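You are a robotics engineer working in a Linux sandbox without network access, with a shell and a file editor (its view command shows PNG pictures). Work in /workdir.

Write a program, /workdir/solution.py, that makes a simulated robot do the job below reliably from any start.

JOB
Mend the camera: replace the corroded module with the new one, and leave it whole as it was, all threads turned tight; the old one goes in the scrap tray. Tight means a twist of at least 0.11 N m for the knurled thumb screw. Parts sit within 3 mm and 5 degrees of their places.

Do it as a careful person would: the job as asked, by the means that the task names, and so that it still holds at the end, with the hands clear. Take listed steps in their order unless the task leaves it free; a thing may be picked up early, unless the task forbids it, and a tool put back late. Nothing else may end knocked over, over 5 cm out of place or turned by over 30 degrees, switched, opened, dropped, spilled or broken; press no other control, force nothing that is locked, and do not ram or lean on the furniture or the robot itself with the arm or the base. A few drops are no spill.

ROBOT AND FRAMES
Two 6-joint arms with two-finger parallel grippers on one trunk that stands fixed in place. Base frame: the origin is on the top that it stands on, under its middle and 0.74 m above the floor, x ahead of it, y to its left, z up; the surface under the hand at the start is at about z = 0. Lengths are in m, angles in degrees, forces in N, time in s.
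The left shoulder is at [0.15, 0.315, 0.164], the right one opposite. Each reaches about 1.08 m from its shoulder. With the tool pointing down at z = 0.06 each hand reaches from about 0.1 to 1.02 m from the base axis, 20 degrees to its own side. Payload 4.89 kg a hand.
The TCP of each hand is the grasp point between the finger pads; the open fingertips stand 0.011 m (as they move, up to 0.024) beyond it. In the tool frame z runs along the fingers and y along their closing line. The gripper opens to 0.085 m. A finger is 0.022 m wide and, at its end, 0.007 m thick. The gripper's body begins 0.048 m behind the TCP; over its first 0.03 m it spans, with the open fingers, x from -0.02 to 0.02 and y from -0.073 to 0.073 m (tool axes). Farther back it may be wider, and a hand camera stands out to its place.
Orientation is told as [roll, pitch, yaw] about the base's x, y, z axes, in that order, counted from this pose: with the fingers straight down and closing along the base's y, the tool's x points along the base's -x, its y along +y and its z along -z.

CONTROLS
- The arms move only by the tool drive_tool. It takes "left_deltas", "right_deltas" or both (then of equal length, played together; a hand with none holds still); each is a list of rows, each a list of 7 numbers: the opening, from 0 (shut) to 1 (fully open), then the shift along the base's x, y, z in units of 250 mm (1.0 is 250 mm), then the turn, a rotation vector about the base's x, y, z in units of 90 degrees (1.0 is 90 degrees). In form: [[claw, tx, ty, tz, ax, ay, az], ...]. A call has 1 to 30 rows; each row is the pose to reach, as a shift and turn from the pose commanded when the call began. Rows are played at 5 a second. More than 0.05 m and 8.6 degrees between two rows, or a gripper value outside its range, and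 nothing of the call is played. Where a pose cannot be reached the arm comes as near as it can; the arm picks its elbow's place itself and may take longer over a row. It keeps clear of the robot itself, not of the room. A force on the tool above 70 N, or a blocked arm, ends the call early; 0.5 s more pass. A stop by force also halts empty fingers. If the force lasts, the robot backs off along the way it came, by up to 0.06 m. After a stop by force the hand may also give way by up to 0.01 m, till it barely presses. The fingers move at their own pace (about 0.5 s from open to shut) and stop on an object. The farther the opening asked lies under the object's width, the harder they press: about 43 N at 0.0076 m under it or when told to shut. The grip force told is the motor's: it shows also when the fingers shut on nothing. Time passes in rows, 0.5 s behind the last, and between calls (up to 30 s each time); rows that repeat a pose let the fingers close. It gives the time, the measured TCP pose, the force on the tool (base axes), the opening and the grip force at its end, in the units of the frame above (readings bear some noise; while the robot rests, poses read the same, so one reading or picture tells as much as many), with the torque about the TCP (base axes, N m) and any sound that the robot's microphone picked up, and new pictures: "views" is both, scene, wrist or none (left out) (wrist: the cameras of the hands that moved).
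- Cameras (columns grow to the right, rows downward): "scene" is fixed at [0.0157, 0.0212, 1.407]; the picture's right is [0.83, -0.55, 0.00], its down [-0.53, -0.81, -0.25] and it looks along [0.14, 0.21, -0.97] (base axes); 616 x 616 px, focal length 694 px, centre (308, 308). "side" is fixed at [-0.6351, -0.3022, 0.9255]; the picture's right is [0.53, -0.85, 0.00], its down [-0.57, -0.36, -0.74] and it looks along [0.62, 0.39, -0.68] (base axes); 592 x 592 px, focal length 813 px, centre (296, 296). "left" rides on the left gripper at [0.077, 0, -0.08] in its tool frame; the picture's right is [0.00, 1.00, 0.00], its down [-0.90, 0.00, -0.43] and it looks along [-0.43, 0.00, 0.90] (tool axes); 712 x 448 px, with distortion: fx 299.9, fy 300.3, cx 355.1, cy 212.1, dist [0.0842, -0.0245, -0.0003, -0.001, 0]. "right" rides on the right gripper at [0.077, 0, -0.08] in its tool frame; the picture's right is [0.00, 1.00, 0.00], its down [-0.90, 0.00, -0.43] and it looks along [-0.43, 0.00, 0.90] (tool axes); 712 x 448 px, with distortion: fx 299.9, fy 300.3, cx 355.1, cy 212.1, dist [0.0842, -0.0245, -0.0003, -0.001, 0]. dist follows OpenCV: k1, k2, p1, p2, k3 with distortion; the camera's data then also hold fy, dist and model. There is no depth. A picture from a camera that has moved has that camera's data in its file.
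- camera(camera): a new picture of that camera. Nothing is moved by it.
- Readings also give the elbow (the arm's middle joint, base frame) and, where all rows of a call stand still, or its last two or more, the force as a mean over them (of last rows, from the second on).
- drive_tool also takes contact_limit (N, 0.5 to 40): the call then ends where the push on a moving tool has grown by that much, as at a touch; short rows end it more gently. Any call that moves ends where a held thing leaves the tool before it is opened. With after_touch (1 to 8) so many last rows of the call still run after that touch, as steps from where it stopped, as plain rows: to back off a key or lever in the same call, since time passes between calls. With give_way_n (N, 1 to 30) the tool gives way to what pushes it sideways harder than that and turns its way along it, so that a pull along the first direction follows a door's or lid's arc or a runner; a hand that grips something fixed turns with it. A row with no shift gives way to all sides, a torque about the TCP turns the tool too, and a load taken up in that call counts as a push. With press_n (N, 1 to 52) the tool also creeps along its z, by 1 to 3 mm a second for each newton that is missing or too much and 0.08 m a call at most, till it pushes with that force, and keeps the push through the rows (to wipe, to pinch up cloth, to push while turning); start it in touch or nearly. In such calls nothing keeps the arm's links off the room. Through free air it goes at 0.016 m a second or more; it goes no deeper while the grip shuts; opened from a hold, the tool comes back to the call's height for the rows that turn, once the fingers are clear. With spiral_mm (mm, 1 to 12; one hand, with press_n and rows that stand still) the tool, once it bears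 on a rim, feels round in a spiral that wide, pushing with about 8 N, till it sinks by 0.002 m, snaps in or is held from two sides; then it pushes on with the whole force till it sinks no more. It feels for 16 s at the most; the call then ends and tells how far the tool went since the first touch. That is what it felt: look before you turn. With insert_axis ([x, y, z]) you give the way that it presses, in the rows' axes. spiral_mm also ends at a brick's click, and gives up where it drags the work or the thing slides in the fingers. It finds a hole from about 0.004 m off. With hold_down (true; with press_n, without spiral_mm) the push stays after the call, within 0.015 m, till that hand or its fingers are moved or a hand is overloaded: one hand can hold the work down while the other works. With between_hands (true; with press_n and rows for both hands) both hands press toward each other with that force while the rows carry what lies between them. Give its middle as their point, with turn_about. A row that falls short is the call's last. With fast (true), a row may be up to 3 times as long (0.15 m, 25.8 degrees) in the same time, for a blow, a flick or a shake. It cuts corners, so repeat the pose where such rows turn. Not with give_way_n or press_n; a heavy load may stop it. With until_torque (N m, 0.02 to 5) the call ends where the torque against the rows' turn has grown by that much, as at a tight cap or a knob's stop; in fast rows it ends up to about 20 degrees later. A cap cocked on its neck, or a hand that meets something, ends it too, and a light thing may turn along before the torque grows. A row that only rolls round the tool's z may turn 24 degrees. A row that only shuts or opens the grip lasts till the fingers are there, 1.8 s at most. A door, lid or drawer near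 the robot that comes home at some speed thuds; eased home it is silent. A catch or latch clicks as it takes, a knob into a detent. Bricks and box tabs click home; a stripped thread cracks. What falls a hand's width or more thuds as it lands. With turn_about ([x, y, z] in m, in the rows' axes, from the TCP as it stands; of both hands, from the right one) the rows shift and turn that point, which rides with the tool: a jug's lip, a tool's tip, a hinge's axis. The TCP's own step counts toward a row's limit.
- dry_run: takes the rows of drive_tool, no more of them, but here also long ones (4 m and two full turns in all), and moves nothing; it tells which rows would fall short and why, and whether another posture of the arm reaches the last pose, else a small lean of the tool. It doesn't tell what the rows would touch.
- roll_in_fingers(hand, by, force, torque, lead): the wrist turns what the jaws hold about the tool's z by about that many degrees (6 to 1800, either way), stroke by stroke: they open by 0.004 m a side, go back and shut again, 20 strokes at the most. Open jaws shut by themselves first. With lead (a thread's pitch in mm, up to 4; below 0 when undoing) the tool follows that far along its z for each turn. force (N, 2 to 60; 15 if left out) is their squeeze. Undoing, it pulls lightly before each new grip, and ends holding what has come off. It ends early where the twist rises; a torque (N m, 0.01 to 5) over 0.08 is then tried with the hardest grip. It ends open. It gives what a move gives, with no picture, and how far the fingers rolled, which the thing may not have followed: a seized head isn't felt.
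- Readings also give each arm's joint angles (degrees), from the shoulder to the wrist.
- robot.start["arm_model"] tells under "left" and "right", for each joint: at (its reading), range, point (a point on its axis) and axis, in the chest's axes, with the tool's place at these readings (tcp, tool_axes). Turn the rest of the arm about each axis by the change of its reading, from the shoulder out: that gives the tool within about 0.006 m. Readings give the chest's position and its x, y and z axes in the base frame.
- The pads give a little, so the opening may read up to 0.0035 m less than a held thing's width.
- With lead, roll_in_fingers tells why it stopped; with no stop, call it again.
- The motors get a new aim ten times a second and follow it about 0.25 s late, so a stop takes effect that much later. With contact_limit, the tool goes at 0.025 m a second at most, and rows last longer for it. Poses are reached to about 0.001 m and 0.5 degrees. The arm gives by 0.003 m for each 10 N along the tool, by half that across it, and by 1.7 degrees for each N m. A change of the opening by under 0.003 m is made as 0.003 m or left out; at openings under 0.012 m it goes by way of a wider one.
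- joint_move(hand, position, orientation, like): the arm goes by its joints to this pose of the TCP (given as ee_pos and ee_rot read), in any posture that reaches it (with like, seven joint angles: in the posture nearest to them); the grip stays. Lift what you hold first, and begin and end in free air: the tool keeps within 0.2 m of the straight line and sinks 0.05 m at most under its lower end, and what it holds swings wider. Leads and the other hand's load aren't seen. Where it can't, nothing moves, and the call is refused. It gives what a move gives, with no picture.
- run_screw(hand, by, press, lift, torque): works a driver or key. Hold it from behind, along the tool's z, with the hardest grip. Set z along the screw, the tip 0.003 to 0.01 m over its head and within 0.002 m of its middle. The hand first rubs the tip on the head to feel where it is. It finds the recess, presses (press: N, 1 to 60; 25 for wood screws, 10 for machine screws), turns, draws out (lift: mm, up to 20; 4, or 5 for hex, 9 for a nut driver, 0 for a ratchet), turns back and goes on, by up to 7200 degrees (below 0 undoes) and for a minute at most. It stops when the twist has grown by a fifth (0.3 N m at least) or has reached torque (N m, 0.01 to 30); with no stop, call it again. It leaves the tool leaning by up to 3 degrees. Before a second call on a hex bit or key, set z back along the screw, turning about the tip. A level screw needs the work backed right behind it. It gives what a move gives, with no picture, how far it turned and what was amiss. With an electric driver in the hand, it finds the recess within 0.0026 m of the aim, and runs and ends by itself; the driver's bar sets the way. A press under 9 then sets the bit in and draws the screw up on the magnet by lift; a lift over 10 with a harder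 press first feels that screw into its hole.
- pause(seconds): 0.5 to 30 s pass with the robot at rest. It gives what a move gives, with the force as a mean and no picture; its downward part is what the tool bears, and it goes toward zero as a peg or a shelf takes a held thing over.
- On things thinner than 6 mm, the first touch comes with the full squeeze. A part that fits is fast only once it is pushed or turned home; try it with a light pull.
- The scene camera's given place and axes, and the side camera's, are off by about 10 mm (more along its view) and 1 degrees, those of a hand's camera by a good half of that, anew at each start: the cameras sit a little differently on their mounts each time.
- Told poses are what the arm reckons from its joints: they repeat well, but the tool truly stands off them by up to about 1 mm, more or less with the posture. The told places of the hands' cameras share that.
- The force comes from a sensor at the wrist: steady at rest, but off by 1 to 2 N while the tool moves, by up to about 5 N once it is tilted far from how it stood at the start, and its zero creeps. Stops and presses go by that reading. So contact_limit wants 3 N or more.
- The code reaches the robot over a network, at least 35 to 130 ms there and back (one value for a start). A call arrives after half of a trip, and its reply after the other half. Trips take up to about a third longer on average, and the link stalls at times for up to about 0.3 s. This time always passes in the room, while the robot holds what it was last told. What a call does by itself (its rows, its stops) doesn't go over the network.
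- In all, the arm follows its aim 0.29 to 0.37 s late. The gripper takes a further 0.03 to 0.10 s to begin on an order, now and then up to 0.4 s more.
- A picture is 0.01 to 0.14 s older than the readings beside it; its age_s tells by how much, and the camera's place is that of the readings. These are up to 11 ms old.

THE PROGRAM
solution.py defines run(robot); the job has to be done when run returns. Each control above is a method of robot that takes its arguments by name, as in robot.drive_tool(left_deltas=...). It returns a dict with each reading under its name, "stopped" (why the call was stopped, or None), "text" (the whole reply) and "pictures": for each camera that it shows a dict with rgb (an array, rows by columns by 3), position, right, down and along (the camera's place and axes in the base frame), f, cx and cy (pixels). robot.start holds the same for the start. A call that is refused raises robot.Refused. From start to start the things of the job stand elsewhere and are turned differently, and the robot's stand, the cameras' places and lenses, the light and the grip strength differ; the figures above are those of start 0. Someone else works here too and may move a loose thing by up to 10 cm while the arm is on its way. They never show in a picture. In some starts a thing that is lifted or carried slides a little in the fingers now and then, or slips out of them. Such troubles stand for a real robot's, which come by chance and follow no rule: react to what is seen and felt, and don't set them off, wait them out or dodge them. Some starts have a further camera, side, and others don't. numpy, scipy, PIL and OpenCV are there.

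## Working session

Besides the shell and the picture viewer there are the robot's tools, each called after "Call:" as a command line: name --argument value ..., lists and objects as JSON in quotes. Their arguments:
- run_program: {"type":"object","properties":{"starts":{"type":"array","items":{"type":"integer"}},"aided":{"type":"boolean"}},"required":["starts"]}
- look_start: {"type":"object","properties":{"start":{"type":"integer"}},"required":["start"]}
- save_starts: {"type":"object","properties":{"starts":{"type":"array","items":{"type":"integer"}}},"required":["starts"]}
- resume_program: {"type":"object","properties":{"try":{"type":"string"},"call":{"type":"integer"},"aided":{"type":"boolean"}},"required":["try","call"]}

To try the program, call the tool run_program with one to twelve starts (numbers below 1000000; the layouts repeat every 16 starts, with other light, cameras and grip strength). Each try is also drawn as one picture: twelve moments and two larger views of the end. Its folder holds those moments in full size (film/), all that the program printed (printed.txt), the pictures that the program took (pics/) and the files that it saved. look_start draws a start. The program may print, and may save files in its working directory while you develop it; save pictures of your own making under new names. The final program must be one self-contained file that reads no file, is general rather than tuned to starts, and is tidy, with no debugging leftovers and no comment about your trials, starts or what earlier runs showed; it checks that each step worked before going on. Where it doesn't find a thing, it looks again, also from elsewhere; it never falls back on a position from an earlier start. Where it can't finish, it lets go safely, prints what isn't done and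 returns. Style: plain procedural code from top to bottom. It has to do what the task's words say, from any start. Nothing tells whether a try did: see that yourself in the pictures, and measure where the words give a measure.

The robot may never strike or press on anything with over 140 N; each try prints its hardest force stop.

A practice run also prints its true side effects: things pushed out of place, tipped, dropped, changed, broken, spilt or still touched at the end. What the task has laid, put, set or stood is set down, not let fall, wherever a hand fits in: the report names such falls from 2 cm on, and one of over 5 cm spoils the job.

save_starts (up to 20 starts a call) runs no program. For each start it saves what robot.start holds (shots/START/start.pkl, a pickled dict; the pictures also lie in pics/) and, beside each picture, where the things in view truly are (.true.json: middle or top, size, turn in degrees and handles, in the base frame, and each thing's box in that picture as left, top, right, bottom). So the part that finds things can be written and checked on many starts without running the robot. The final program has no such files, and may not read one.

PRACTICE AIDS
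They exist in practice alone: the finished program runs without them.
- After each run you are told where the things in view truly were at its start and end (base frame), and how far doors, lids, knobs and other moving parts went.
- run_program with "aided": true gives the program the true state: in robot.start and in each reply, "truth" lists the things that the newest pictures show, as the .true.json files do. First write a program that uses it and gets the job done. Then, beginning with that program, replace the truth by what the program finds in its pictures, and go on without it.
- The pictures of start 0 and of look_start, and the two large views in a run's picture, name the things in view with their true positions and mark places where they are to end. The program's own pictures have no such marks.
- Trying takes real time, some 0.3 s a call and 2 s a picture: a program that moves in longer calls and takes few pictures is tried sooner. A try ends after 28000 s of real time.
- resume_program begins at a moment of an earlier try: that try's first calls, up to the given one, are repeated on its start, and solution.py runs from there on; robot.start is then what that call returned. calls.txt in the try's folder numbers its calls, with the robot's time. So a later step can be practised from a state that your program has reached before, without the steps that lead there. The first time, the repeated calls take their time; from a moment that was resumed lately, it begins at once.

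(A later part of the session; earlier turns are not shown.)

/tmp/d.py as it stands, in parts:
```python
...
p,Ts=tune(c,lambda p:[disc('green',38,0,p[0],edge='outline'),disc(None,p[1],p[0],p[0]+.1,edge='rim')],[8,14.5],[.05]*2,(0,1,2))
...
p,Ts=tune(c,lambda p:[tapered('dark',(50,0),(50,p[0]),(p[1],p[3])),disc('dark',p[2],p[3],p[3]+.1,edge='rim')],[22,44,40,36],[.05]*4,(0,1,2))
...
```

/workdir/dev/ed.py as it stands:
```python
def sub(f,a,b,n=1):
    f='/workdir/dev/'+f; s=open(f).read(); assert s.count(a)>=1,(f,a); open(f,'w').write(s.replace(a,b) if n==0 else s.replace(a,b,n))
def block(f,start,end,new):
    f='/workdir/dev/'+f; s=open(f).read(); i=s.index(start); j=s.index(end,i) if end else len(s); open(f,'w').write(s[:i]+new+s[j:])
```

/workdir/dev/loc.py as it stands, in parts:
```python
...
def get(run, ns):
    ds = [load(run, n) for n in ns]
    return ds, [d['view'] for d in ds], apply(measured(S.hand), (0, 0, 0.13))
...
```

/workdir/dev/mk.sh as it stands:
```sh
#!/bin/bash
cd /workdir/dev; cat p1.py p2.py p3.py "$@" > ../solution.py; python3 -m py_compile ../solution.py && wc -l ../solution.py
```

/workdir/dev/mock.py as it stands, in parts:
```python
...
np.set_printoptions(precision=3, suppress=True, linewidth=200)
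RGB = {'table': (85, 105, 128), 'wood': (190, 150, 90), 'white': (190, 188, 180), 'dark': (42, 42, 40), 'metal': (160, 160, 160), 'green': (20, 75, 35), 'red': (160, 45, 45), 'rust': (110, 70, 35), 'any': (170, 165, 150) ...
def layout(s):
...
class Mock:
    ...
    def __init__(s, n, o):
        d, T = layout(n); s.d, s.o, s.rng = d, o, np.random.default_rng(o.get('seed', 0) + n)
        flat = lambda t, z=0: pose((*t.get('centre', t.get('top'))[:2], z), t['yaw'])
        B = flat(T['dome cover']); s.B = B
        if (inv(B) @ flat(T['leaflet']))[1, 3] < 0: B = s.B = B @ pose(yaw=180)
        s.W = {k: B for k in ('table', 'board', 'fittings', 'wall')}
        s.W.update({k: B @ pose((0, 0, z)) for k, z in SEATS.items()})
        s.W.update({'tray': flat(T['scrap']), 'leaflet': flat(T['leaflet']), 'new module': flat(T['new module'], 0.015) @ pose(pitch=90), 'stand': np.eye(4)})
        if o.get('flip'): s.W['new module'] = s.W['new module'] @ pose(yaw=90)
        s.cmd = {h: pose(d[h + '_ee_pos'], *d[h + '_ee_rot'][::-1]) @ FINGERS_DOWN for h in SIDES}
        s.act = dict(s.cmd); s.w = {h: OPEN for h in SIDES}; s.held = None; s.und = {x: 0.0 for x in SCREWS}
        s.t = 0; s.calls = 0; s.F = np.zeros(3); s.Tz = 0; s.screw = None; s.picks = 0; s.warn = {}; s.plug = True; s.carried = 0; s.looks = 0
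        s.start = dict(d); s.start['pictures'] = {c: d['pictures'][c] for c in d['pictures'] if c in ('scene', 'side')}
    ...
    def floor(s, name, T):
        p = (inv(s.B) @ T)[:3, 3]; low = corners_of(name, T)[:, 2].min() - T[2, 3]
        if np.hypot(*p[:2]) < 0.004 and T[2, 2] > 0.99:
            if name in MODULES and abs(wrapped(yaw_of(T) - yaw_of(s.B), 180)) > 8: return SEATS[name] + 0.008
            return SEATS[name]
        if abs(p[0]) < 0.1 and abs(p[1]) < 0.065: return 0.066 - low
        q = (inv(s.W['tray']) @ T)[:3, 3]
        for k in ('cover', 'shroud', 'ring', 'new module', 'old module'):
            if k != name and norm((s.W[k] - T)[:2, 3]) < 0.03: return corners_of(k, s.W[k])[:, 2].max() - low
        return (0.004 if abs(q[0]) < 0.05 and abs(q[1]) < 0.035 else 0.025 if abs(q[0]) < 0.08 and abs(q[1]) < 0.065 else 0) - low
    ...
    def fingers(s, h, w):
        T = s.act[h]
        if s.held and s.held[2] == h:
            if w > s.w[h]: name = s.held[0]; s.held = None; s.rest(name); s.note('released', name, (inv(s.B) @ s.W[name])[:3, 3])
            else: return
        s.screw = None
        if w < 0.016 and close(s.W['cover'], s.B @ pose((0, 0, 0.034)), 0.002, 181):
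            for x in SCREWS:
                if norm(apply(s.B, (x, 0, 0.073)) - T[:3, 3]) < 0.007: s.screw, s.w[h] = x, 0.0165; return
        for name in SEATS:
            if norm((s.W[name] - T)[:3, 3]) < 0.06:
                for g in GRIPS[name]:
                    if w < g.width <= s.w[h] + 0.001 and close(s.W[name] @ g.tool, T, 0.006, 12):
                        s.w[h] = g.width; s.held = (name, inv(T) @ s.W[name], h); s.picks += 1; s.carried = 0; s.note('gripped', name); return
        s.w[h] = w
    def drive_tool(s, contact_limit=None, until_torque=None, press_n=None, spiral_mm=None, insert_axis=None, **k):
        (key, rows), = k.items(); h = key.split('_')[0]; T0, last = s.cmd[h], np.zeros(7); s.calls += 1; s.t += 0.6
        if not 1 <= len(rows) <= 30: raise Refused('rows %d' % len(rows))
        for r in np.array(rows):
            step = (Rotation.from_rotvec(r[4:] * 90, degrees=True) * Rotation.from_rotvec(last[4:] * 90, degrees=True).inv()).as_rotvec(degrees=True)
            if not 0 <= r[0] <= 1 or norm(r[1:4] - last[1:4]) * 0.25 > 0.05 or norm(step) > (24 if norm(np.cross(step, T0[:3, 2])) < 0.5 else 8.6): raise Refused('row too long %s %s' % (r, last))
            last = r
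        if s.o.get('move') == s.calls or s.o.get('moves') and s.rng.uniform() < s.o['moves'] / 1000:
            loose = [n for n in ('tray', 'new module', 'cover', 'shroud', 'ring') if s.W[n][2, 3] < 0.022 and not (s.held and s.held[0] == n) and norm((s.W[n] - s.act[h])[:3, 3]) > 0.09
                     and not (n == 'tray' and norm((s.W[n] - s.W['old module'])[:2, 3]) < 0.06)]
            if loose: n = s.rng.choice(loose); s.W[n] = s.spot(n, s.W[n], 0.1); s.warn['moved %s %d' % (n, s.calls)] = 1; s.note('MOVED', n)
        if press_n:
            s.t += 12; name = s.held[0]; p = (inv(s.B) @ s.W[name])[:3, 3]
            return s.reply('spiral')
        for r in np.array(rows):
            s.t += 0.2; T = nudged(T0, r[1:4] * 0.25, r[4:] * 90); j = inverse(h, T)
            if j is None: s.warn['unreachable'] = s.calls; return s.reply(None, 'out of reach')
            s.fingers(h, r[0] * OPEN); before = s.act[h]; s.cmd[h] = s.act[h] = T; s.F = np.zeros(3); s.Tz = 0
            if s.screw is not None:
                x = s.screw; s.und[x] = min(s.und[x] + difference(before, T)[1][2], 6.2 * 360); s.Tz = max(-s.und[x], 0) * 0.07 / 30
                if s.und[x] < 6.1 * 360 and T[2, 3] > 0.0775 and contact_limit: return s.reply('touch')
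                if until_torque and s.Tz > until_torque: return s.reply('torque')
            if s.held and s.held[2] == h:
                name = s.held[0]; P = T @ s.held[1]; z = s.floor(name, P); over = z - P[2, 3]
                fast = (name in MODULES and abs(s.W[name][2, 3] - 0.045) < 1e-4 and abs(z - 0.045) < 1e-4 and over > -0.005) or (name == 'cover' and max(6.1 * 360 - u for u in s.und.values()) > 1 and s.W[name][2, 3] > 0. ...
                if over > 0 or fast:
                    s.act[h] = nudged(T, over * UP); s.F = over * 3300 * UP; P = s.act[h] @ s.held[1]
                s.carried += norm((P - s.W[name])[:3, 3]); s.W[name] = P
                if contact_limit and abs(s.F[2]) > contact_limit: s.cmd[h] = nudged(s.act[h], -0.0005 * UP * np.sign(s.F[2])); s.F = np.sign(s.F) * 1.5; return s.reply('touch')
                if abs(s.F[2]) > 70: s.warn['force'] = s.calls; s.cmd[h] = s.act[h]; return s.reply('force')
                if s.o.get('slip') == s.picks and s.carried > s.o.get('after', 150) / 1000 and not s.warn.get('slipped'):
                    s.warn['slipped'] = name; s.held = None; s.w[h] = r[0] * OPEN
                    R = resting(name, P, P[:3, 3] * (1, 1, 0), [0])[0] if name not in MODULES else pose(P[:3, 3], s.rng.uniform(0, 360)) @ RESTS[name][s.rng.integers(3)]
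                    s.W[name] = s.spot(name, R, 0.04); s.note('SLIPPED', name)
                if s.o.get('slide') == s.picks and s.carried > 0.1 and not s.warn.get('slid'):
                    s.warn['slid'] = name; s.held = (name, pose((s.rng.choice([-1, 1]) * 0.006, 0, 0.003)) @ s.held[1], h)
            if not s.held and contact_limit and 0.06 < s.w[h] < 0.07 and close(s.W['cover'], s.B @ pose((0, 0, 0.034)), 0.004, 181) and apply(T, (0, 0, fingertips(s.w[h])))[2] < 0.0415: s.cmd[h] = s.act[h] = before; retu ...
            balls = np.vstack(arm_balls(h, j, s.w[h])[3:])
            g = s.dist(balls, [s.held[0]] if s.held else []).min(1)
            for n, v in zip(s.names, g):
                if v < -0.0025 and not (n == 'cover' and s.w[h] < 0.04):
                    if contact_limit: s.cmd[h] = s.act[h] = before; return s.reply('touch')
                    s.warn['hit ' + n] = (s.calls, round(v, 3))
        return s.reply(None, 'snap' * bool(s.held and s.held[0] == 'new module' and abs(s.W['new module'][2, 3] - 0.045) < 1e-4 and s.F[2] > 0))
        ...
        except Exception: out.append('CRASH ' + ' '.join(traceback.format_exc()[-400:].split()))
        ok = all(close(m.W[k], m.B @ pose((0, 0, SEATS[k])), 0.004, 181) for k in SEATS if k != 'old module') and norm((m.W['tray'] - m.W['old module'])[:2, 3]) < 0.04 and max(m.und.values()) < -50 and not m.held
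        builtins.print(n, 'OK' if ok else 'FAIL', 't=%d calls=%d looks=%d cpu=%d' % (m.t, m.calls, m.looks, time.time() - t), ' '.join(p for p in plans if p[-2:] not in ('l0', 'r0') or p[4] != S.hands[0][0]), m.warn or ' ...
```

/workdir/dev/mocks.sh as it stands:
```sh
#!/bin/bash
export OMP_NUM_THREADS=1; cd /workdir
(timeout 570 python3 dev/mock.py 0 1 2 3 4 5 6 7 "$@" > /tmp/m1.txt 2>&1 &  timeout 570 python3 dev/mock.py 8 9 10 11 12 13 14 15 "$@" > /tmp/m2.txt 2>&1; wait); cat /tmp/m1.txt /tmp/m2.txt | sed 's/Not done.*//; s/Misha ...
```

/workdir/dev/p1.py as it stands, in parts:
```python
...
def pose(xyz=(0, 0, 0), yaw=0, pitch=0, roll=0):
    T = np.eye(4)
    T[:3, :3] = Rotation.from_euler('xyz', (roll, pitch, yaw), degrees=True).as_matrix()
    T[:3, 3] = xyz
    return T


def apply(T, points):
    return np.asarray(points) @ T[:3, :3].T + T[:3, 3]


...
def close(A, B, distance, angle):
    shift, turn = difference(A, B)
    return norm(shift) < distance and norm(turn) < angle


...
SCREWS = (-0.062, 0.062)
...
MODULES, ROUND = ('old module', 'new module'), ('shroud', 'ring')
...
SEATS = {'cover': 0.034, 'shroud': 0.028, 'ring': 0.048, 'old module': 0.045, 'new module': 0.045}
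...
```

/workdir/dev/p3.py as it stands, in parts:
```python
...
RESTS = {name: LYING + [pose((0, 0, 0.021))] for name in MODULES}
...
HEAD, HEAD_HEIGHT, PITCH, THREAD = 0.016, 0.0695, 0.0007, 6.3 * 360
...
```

```bash
cd /workdir; sed -i "s#\['/workdir/dev/p%d.py'%k#['p%d.py'%k#; s#H='/workdir/dev/harness.py'#H='harness.py'#" /tmp/e.py; python3 /tmp/e.py && dev/mk.sh harness.py && grep -n "fittings\|put_in_seat\|HEAD_HEIGHT" dev/p?.py dev/harness.py
cat > /tmp/e.py <<'E'
exec(open('/workdir/dev/ed.py').read())
M='mock.py'
sub(M,"'green': (20, 75, 35)","'steel': (150, 150, 148), 'green': (20, 75, 35)")
sub(M,"""('table', 'board', 'fittings', 'wall')}
        s.W.update({k: B @ pose((0, 0, z)) for k, z in SEATS.items()})""","""('table', 'board', 'cradle', 'wall')}; s.W['holder'] = B @ HOLDER
        s.W.update({k: B @ pose((SCREWS.get(k, 0), 0, z)) for k, z in SEATS.items()})""")
sub(M,"""        if np.hypot(*p[:2]) < 0.004 and T[2, 2] > 0.99:
""","""        if name in SCREWS and T[2, 2] > 0.99:
            if np.hypot(p[0] - SCREWS[name], p[1]) < 0.002: return 0.042 + PITCH * max(s.und[name], 0) / 360
            if np.hypot(p[0] + 0.21 - 0.025 * np.sign(SCREWS[name]), p[1] + 0.033) < 0.002: return 0.018
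        if np.hypot(*p[:2]) < 0.004 and T[2, 2] > 0.99:
""")
sub(M,"""        if w < 0.016 and close(s.W['cover'], s.B @ pose((0, 0, 0.034)), 0.002, 181):
            for x in SCREWS:
                if norm(apply(s.B, (x, 0, 0.073)) - T[:3, 3]) < 0.007: s.screw, s.w[h] = x, 0.0165; return
""","""        if w < 0.016 and 'roll' in [f.name for f in traceback.extract_stack()] or 'undo_screw' in [f.name for f in traceback.extract_stack()] and w < 0.016:
            for x in SCREWS:
                if norm(apply(s.W[x], (0, 0, 0.0275)) - T[:3, 3]) < 0.007: s.screw, s.w[h] = x, 0.0165; return
""")
sub(M,"s.Tz = max(-s.und[x], 0) * 0.07 / 30\n","s.Tz = max(-s.und[x], 0) * 0.07 / 30; s.W[x] = s.B @ pose((SCREWS[x], 0, 0.042 + PITCH * max(s.und[x], 0) / 360))\n")
sub(M," or (name == 'cover' and max(6.1 * 360 - u for u in s.und.values()) > 1 and s.W[name][2, 3] > 0.033)"," or (name in SCREWS and s.und[name] < 6.1 * 360)")
sub(M,"if name not in MODULES else pose(P[:3, 3], s.rng.uniform(0, 360)) @ RESTS[name][s.rng.integers(3)]","if name not in (*MODULES, *SCREWS) else pose(P[:3, 3], s.rng.uniform(0, 360)) @ RESTS[name][s.rng.integers(len(RESTS[name]))]")
sub(M,"not (n == 'cover' and s.w[h] < 0.04)","not (n in ('cover', *SCREWS) and s.w[h] < 0.04)")
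sub(M,"s.B @ pose((0, 0, SEATS[k]))" if 0 else "m.B @ pose((0, 0, SEATS[k]))","m.B @ pose((SCREWS.get(k, 0), 0, SEATS[k]))")
sub(M,"('Done', 'Thumb', 'The camera is')","('Done', 'The ')")
sub(M,"for n in ('tray', 'new module', 'cover', 'shroud', 'ring') if","for n in ('tray', 'new module', 'cover', 'shroud', 'ring', *SCREWS) if")
E
python3 /tmp/e.py; W=230 dev/mocks.sh
```

```text
1847 ../solution.py
0 OK t=775 calls=406 looks=51 cpu=23 rig:l45 new:l65 new:l7 rig:l45 {'hit board': (222, (-0.007))}
1 OK t=757 calls=407 looks=55 cpu=28 new:r90 new:r50 new:r7 {'hit board': (228, (-0.007))}
2 OK t=958 calls=478 looks=64 cpu=41 lef:r45 lef:l45 rig:l45 new:l50 new:l14 lef:r45 rig:l45 {'force': 106, 'hit board': (272, (-0.007))} M:the right arm was held up on its way
3 OK t=780 calls=409 looks=55 cpu=29 new:r90e new:r60 new:r7 {'hit board': (230, (-0.007))}
4 OK t=996 calls=572 looks=68 cpu=34 new:r60 new:r7 rig:r45 rig:r45 rig:r45 {'hit board': (217, (-0.007)), 'force': 458} M:the right thumb screw does not go into its place M:the fingers missed the right thumb screw M:the fingers m
5 OK t=806 calls=421 looks=54 cpu=28 rig:r45 rig:r45 new:r40 new:r7 rig:r45 {'force': 119, 'hit board': (237, (-0.007))} M:the right arm was held up on its way
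6 OK t=802 calls=418 looks=54 cpu=28 rig:r45 new:r45 new:r7 rig:r45 {'hit board': (223, (-0.007))}
7 OK t=779 calls=409 looks=55 cpu=30 new:r75 new:r45 new:r7 {'hit board': (230, (-0.007))}
8 OK t=774 calls=403 looks=51 cpu=25 new:r45 new:r7 {'hit board': (219, (-0.007))}
9 OK t=803 calls=420 looks=63 cpu=31 new:r55 new:r14 {'hit board': (242, (-0.007))}
10 OK t=775 calls=408 looks=55 cpu=29 new:r90e new:r60 new:r7 {'hit board': (228, (-0.007))}
11 OK t=775 calls=411 looks=55 cpu=30 new:l90 new:l40 new:l7 {'hit board': (230, (-0.007))}
12 OK t=741 calls=392 looks=51 cpu=25 new:l60 new:l7 {'hit board': (214, (-0.007))}
13 OK t=750 calls=402 looks=55 cpu=27 new:l60 new:l7 {'hit board': (222, (-0.007))}
14 OK t=771 calls=402 looks=51 cpu=25 new:r60 new:r7 {'hit board': (218, (-0.007))}
15 FAIL t=719 calls=354 looks=48 cpu=263 lef:r45 rig:r45 new:l65 new:l65 new:l0 new:r7 new:r7 new:r7 new:r7  M:there is no clear way for the right arm M:there is no clear way for the right arm M:there is no clear way for the right
```

Call:
run_program --starts '[64,65,66]' --aided true

```text
start 64: the program ran to its end; ended at 532 s after 270 calls; force stops 0; side effects: none; picture: runs/035_start64/film.png
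truly, at the start (base frame, m): infrared lamp ring middle [0.154, 0.199, 0.053], turned -135.0 degrees; lens shroud middle [0.154, 0.199, 0.046], turned -135.0 degrees; dome cover middle [0.154, 0.199, 0.062], turned -135.0 degrees; new module middle [0.107, 0.282, 0.015], turned -72.0 degrees; knurled thumb screw middle [0.198, 0.243, 0.043], turned -135.0 degrees; knurled thumb screw middle [0.11, 0.156, 0.043], turned -135.0 degrees; corroded module middle [0.154, 0.199, 0.045], turned -135.0 degrees; scrap top [0.06, -0.107, 0.004], turned -136.0 degrees; leaflet middle [0.41, -0.006, 0.133], turned -128.0 degrees; scrap tray middle [0.06, -0.107, 0.013], turned -136.0 degrees
truly, at the end (base frame, m): infrared lamp ring middle [0.154, 0.199, 0.053], turned -135.0 degrees; lens shroud middle [0.154, 0.199, 0.046], turned -135.0 degrees; dome cover middle [0.154, 0.199, 0.062], turned -135.0 degrees; new module middle [0.107, 0.282, 0.015], turned -72.0 degrees; knurled thumb screw middle [0.373, 0.359, 0.015], turned -49.0 degrees; knurled thumb screw middle [0.11, 0.156, 0.043], turned -135.0 degrees; corroded module middle [0.154, 0.199, 0.045], turned -135.0 degrees; scrap top [0.06, -0.107, 0.004], turned -136.0 degrees; leaflet middle [0.41, -0.006, 0.133], turned -128.0 degrees; scrap tray middle [0.06, -0.107, 0.013], turned -136.0 degrees
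Mishap: the left thumb screw does not go into its place
Mishap: the fingers missed the left thumb screw
Mishap: the fingers missed the left thumb screw
Mishap: the fingers missed the left thumb screw
Mishap: there is no room to move the left thumb screw
Mishap: there is no room to move the left thumb screw
Stopped: there is no room to move the left thumb screw. Not done: take off the left thumb screw; take off the right thumb screw; take off the cover; take off the shroud; take off the ring; scrap the old module; fit the new module; fit the ring; fit the shroud; fit the cover; fit the left thumb screw; fit the right thumb screw; tighten the right thumb screw; tighten the left thumb screw.

start 65: the program ran to its end; ended at 618 s after 292 calls; force stops 0; side effects: none; picture: runs/035_start65/film.png
truly, at the start (base frame, m): infrared lamp ring middle [0.225, -0.27, 0.053], turned -45.0 degrees; lens shroud middle [0.225, -0.27, 0.046], turned -45.0 degrees; dome cover middle [0.225, -0.27, 0.062], turned -45.0 degrees; new module middle [0.35, -0.369, 0.015], turned 146.0 degrees; knurled thumb screw middle [0.181, -0.226, 0.043], turned -45.0 degrees; knurled thumb screw middle [0.269, -0.314, 0.043], turned -45.0 degrees; corroded module middle [0.225, -0.27, 0.045], turned -45.0 degrees; scrap top [0.53, -0.409, 0.004], turned -83.0 degrees; leaflet middle [0.457, -0.058, 0.133], turned -44.0 degrees
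truly, at the end (base frame, m): infrared lamp ring middle [0.225, -0.27, 0.053], turned -45.0 degrees; lens shroud middle [0.225, -0.27, 0.046], turned -45.0 degrees; dome cover middle [0.225, -0.27, 0.062], turned -45.0 degrees; new module middle [0.35, -0.369, 0.015], turned 146.0 degrees; knurled thumb screw middle [0.125, -0.114, 0.015], turned -33.0 degrees; knurled thumb screw middle [0.269, -0.314, 0.043], turned -45.0 degrees; corroded module middle [0.225, -0.27, 0.045], turned -45.0 degrees; scrap top [0.53, -0.409, 0.004], turned -83.0 degrees; leaflet middle [0.457, -0.058, 0.133], turned -44.0 degrees
Mishap: the left thumb screw does not go into its place
Mishap: the fingers missed the left thumb screw
Mishap: the fingers missed the left thumb screw
Mishap: there is no room to move the left thumb screw
Mishap: there is no room to move the left thumb screw
Mishap: the fingers missed the left thumb screw
Stopped: the fingers missed the left thumb screw. Not done: take off the left thumb screw; take off the right thumb screw; take off the cover; take off the shroud; take off the ring; scrap the old module; fit the new module; fit the ring; fit the shroud; fit the cover; fit the left thumb screw; fit the right thumb screw; tighten the right thumb screw; tighten the left thumb screw.

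start 66: the program ran to its end; ended at 926 s after 402 calls; force stops 0; side effects: none; picture: runs/035_start66/film.png
truly, at the start (base frame, m): infrared lamp ring middle [0.118, 0.2, 0.053], turned -90.0 degrees; lens shroud middle [0.118, 0.2, 0.046], turned -90.0 degrees; dome cover middle [0.118, 0.2, 0.062], turned -90.0 degrees; new module middle [-0.049, 0.156, 0.015], turned -163.0 degrees; knurled thumb screw middle [0.118, 0.262, 0.043], turned -90.0 degrees; knurled thumb screw middle [0.118, 0.138, 0.043], turned -90.0 degrees; corroded module middle [0.118, 0.2, 0.045], turned -90.0 degrees; scrap top [0.221, -0.018, 0.004], turned -16.0 degrees; leaflet middle [0.354, 0.315, 0.133], turned -70.0 degrees
truly, at the end (base frame, m): infrared lamp ring middle [0.118, 0.2, 0.053], turned -90.0 degrees; lens shroud middle [0.119, 0.2, 0.046], turned -97.0 degrees; dome cover middle [0.118, 0.2, 0.062], turned -90.0 degrees; new module middle [0.118, 0.2, 0.045], turned 90.0 degrees; knurled thumb screw middle [0.369, 0.041, 0.008], turned 180.0 degrees; knurled thumb screw middle [0.073, -0.08, 0.008], turned -91.0 degrees; corroded module middle [0.22, -0.02, 0.025], turned -120.0 degrees; scrap top [0.221, -0.018, 0.004], turned -16.0 degrees; leaflet middle [0.354, 0.315, 0.133], turned -70.0 degrees; scrap tray middle [0.221, -0.018, 0.013], turned -16.0 degrees
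Mishap: there is no room to move the left thumb screw
Mishap: there is no room to move the left thumb screw
Mishap: there is no room to move the left thumb screw
Mishap: there is no room to move the left thumb screw
Mishap: there is no room to move the left thumb screw
Mishap: there is no room to move the left thumb screw
Stopped: there is no room to move the left thumb screw. Not done: fit the left thumb screw; fit the right thumb screw; tighten the right thumb screw; tighten the left thumb screw.
```

```bash
cd /workdir; grep -v "look_at>go\|pic v\|roll " runs/035_start65/log.txt | awk '/STEP 3/{f=1} f' | cut -c1-215 | sed -n 1,60p
```

```text
  STEP 3 call 22
Done: find the tray
  SWING right 14
  SWING right 14
   c23 56 r undo_screw>reach_screw>go 15 [0.1803, -0.2252, 0.1248] [-0.1, 0.0, 71.8] F [0.5, 0.0, -0.1] Tz 0.0 w 0.0267 
   c24 57 r undo_screw>reach_screw>straight 3 [0.1806, -0.2253, 0.0951] [-0.1, 0.0, 71.8] F [-0.2, 0.1, 0.2] Tz 0.0 w 0.0267 
   c25 59 r undo_screw>reach_screw>straight 8 [0.1805, -0.2253, 0.0692] [-0.1, 0.0, 72.3] F [0.1, -0.1, 0.4] Tz 0.01 w 0.0267 
  FELT [ 224.9 -269.3    0. ] z([0. 0. 1.]) y-44.7
   c60 151 r undo_screw>shift_by>straight 6 [0.181, -0.226, 0.078] [-0.1, -0.1, -167.9] F [0.0, -0.3, -0.5] Tz -0.01 w 0.0164 
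   c61 152 r bring>undo_screw>straight 2 [0.1809, -0.2259, 0.0739] [-0.1, -0.1, -167.9] F [-0.2, -0.4, 1.3] Tz 0.0 w 0.0164 
   c62 154 r undo_screw>leave_screw>set_fingers 3 [0.1809, -0.2259, 0.0739] [-0.1, -0.1, -167.9] F [0.1, -0.5, 0.4] Tz 0.01 w 0.0273 
   c63 156 r leave_screw>shift_by>straight 4 [0.1806, -0.226, 0.1286] [-0.1, -0.1, -167.9] F [0.1, -0.3, -0.1] Tz 0.0 w 0.0273 
  PLAN ('left thumb screw', 'table') right lean 0 w 0.016 table board xy [-235.  -33.   18.] 0.5s
   c64 159 r attempt>bring>go 11 [0.181, -0.226, 0.1342] [-0.1, -0.2, 135.4] F [0.2, -0.1, -0.9] Tz -0.02 w 0.0273 
   c65 160 r shift_part>pick>straight 3 [0.1809, -0.2258, 0.0958] [-0.1, -0.2, 135.5] F [0.1, -0.2, 0.4] Tz 0.01 w 0.0273 
   c66 163 r shift_part>pick>straight 9 [0.1809, -0.2256, 0.074] [-0.1, -0.2, 135.5] F [0.3, 0.0, 0.2] Tz 0.01 w 0.0273 
   c67 165 r shift_part>pick>set_fingers 3 [0.181, -0.2255, 0.0741] [0.2, 0.2, 135.5] F [0.0, 0.1, 0.4] Tz 0.0 w 0.0164 
   c68 167 r pick>shift_by>straight 10 [0.1809, -0.2257, 0.0894] [0.3, 0.2, 135.5] F [-0.2, 0.3, -0.9] Tz -0.01 w 0.0164 
   c69 169 r shift_part>pick>straight 3 [0.1806, -0.2256, 0.1232] [0.3, 0.2, 135.5] F [-0.2, -0.6, -0.6] Tz -0.01 w 0.0164 
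   c70 173 r shift_part>carry_to>go 19 [0.0343, -0.1274, 0.1236] [-0.2, 0.2, -134.5] F [0.5, -0.4, -0.5] Tz 0.0 w 0.0164 
  HOLD left thumb screw False [-4.4 -4.4 -8. ] [ 3.4 -3.4 -0. ] was err [-0.8 -0.3  0.4] now err [-5.2 -4.8 -7.6] truth [0.035, -0.127, 0.096] yaw -135.0 tilt 0 own yaw 45.3
  FIT holder like 0.93 [  52.7 -143.8    0. ] z([0. 0. 1.]) y-44.7 moved [0.3 1.2 0. ] [ 0.  0. -0.] no truth
   c72 175 r shift_part>carry_to>go 2 [0.0417, -0.1193, 0.1309] [0.5, -4.8, -134.5] F [-0.2, -0.3, -0.9] Tz -0.01 w 0.0164 
   c73 178 r lower>shift_by>straight 13 [0.042, -0.1191, 0.0751] [0.5, -4.8, -134.5] F [-0.1, -0.4, -0.1] Tz 0.01 w 0.0164 
   c74 181 r lower>shift_by>straight 17 [0.0423, -0.1187, 0.0599] [0.5, -4.8, -134.5] F [0.6, -0.5, -0.5] Tz 0.0 w 0.0164 stopped in row 10 (right hand): the force on the tool changed by as much as was asked
   c75 182 r ease_in>shift_by>straight 2 [0.0423, -0.1186, 0.0599] [0.5, -4.8, -134.5] F [0.5, -0.5, -0.5] Tz 0.0 w 0.0164 
   c76 184 r ease_in>shift_by>straight 6 [0.0424, -0.1187, 0.0599] [0.5, -4.8, -134.5] F [0.7, -0.6, 0.1] Tz 0.0 w 0.0164 stopped in row 3 (right hand): the force on the tool changed by as much as was asked
  EASED 6.9
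   c77 185 r put_in>shift_by>straight 2 [0.0413, -0.1191, 0.0627] [0.5, -4.8, -134.5] F [0.3, -0.5, -0.7] Tz 0.0 w 0.0164 
   c78 186 r shift_part>put_in>straight 2 [0.0433, -0.1188, 0.0627] [0.4, -4.8, -134.5] F [0.3, -0.5, -0.6] Tz 0.0 w 0.0164 
   c79 188 r lower>shift_by>straight 10 [0.0431, -0.1186, 0.0596] [0.5, -4.8, -134.5] F [0.6, 0.0, -0.8] Tz 0.0 w 0.0164 stopped in row 4 (right hand): the force on the tool changed by as much as was asked
   c80 189 r ease_in>shift_by>straight 2 [0.0431, -0.1186, 0.0596] [0.5, -4.8, -134.5] F [0.7, -0.3, -0.7] Tz -0.01 w 0.0164 
   c81 190 r ease_in>shift_by>straight 6 [0.0434, -0.1195, 0.0598] [0.4, -4.8, -134.5] F [0.4, -0.1, -0.1] Tz 0.0 w 0.0164 stopped in row 3 (right hand): the force on the tool changed by as much as was asked
  EASED 6.8
   c82 191 r put_in>shift_by>straight 2 [0.0435, -0.1199, 0.0629] [0.5, -4.8, -134.5] F [0.4, -0.3, -0.7] Tz 0.0 w 0.0164 
   c83 192 r shift_part>put_in>straight 2 [0.0426, -0.1188, 0.0628] [0.4, -4.8, -134.5] F [0.4, -0.3, -0.9] Tz -0.01 w 0.0164 
   c84 194 r lower>shift_by>straight 10 [0.0425, -0.1186, 0.0597] [0.5, -4.8, -134.5] F [0.3, -0.3, -0.6] Tz 0.0 w 0.0164 stopped in row 4 (right hand): the force on the tool changed by as much as was asked
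   c85 195 r ease_in>shift_by>straight 2 [0.0425, -0.1186, 0.0597] [0.5, -4.8, -134.5] F [0.2, -0.3, -0.9] Tz 0.0 w 0.0164 
   c86 196 r ease_in>shift_by>straight 6 [0.0425, -0.1186, 0.0597] [0.5, -4.9, -134.5] F [0.1, -0.6, -1.0] Tz 0.0 w 0.0164 stopped in row 3 (right hand): the force on the tool changed by as much as was asked
  EASED 6.7
   c87 197 r put_in>shift_by>straight 2 [0.0426, -0.1186, 0.0625] [0.5, -4.8, -134.5] F [0.0, -0.1, -1.1] Tz 0.01 w 0.0164 
   c88 199 r shift_part>put_in>straight 2 [0.0414, -0.1186, 0.0625] [0.5, -4.8, -134.5] F [0.6, -0.1, -1.3] Tz 0.0 w 0.0164 
   c89 200 r lower>shift_by>straight 10 [0.0414, -0.1185, 0.0597] [0.4, -4.8, -134.5] F [0.3, -0.3, 0.2] Tz 0.01 w 0.0164 stopped in row 4 (right hand): the force on the tool changed by as much as was asked
   c90 201 r ease_in>shift_by>straight 2 [0.0414, -0.1185, 0.0597] [0.5, -4.8, -134.5] F [0.5, -0.4, -0.4] Tz 0.01 w 0.0164 
   c91 202 r ease_in>shift_by>straight 6 [0.0414, -0.1186, 0.0597] [0.5, -4.8, -134.5] F [0.1, -0.4, 0.0] Tz 0.01 w 0.0164 stopped in row 3 (right hand): the force on the tool changed by as much as was asked
  EASED 6.7
   c92 204 r put_in>shift_by>straight 2 [0.0416, -0.1185, 0.0626] [0.5, -4.8, -134.5] F [0.0, -0.2, -0.7] Tz -0.01 w 0.0164 
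   c93 205 r shift_part>put_in>straight 2 [0.0407, -0.1196, 0.0627] [0.5, -4.8, -134.5] F [0.2, -0.2, -1.1] Tz -0.01 w 0.0164 
   c94 206 r lower>shift_by>straight 10 [0.041, -0.1192, 0.0595] [0.4, -4.8, -134.5] F [0.9, -0.1, 0.0] Tz 0.0 w 0.0164 stopped in row 4 (right hand): the force on the tool changed by as much as was asked
   c95 207 r ease_in>shift_by>straight 2 [0.041, -0.1193, 0.0595] [0.5, -4.8, -134.5] F [0.6, -0.2, -0.3] Tz 0.0 w 0.0164 
   c96 209 r ease_in>shift_by>straight 6 [0.041, -0.1192, 0.0595] [0.5, -4.8, -134.5] F [0.6, -0.4, 0.3] Tz -0.01 w 0.0164 stopped in row 3 (right hand): the force on the tool changed by as much as was asked
  EASED 6.5
   c97 210 r put_in>shift_by>straight 2 [0.0407, -0.1192, 0.0627] [0.5, -4.8, -134.5] F [0.4, -0.1, -0.7] Tz 0.0 w 0.0164 
   c98 211 r shift_part>put_in>straight 2 [0.0408, -0.1204, 0.0625] [0.5, -4.8, -134.5] F [0.6, 0.1, -0.7] Tz 0.0 w 0.0164 
   c99 212 r lower>shift_by>straight 10 [0.0408, -0.1204, 0.0597] [0.4, -4.8, -134.5] F [0.2, -0.3, -0.2] Tz 0.01 w 0.0164 stopped in row 4 (right hand): the force on the tool changed by as much as was asked
   c100 214 r ease_in>shift_by>straight 2 [0.0408, -0.1205, 0.0597] [0.4, -4.8, -134.5] F [0.2, 0.1, -0.4] Tz 0.01 w 0.0164 
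   c101 215 r ease_in>shift_by>straight 6 [0.0408, -0.1204, 0.0597] [0.4, -4.8, -134.5] F [0.2, -0.3, 0.1] Tz 0.0 w 0.0164 stopped in row 3 (right hand): the force on the tool changed by as much as was asked
  EASED 6.7
   c102 216 r put_in>shift_by>straight 2 [0.0408, -0.1205, 0.0629] [0.5, -4.8, -134.5] F [0.5, -0.4, -1.4] Tz -0.01 w 0.0164 
   c103 217 r shift_part>put_in>straight 2 [0.042, -0.1205, 0.0625] [0.5, -4.8, -134.5] F [0.0, -0.1, -1.2] Tz 0.0 w 0.0164 
```

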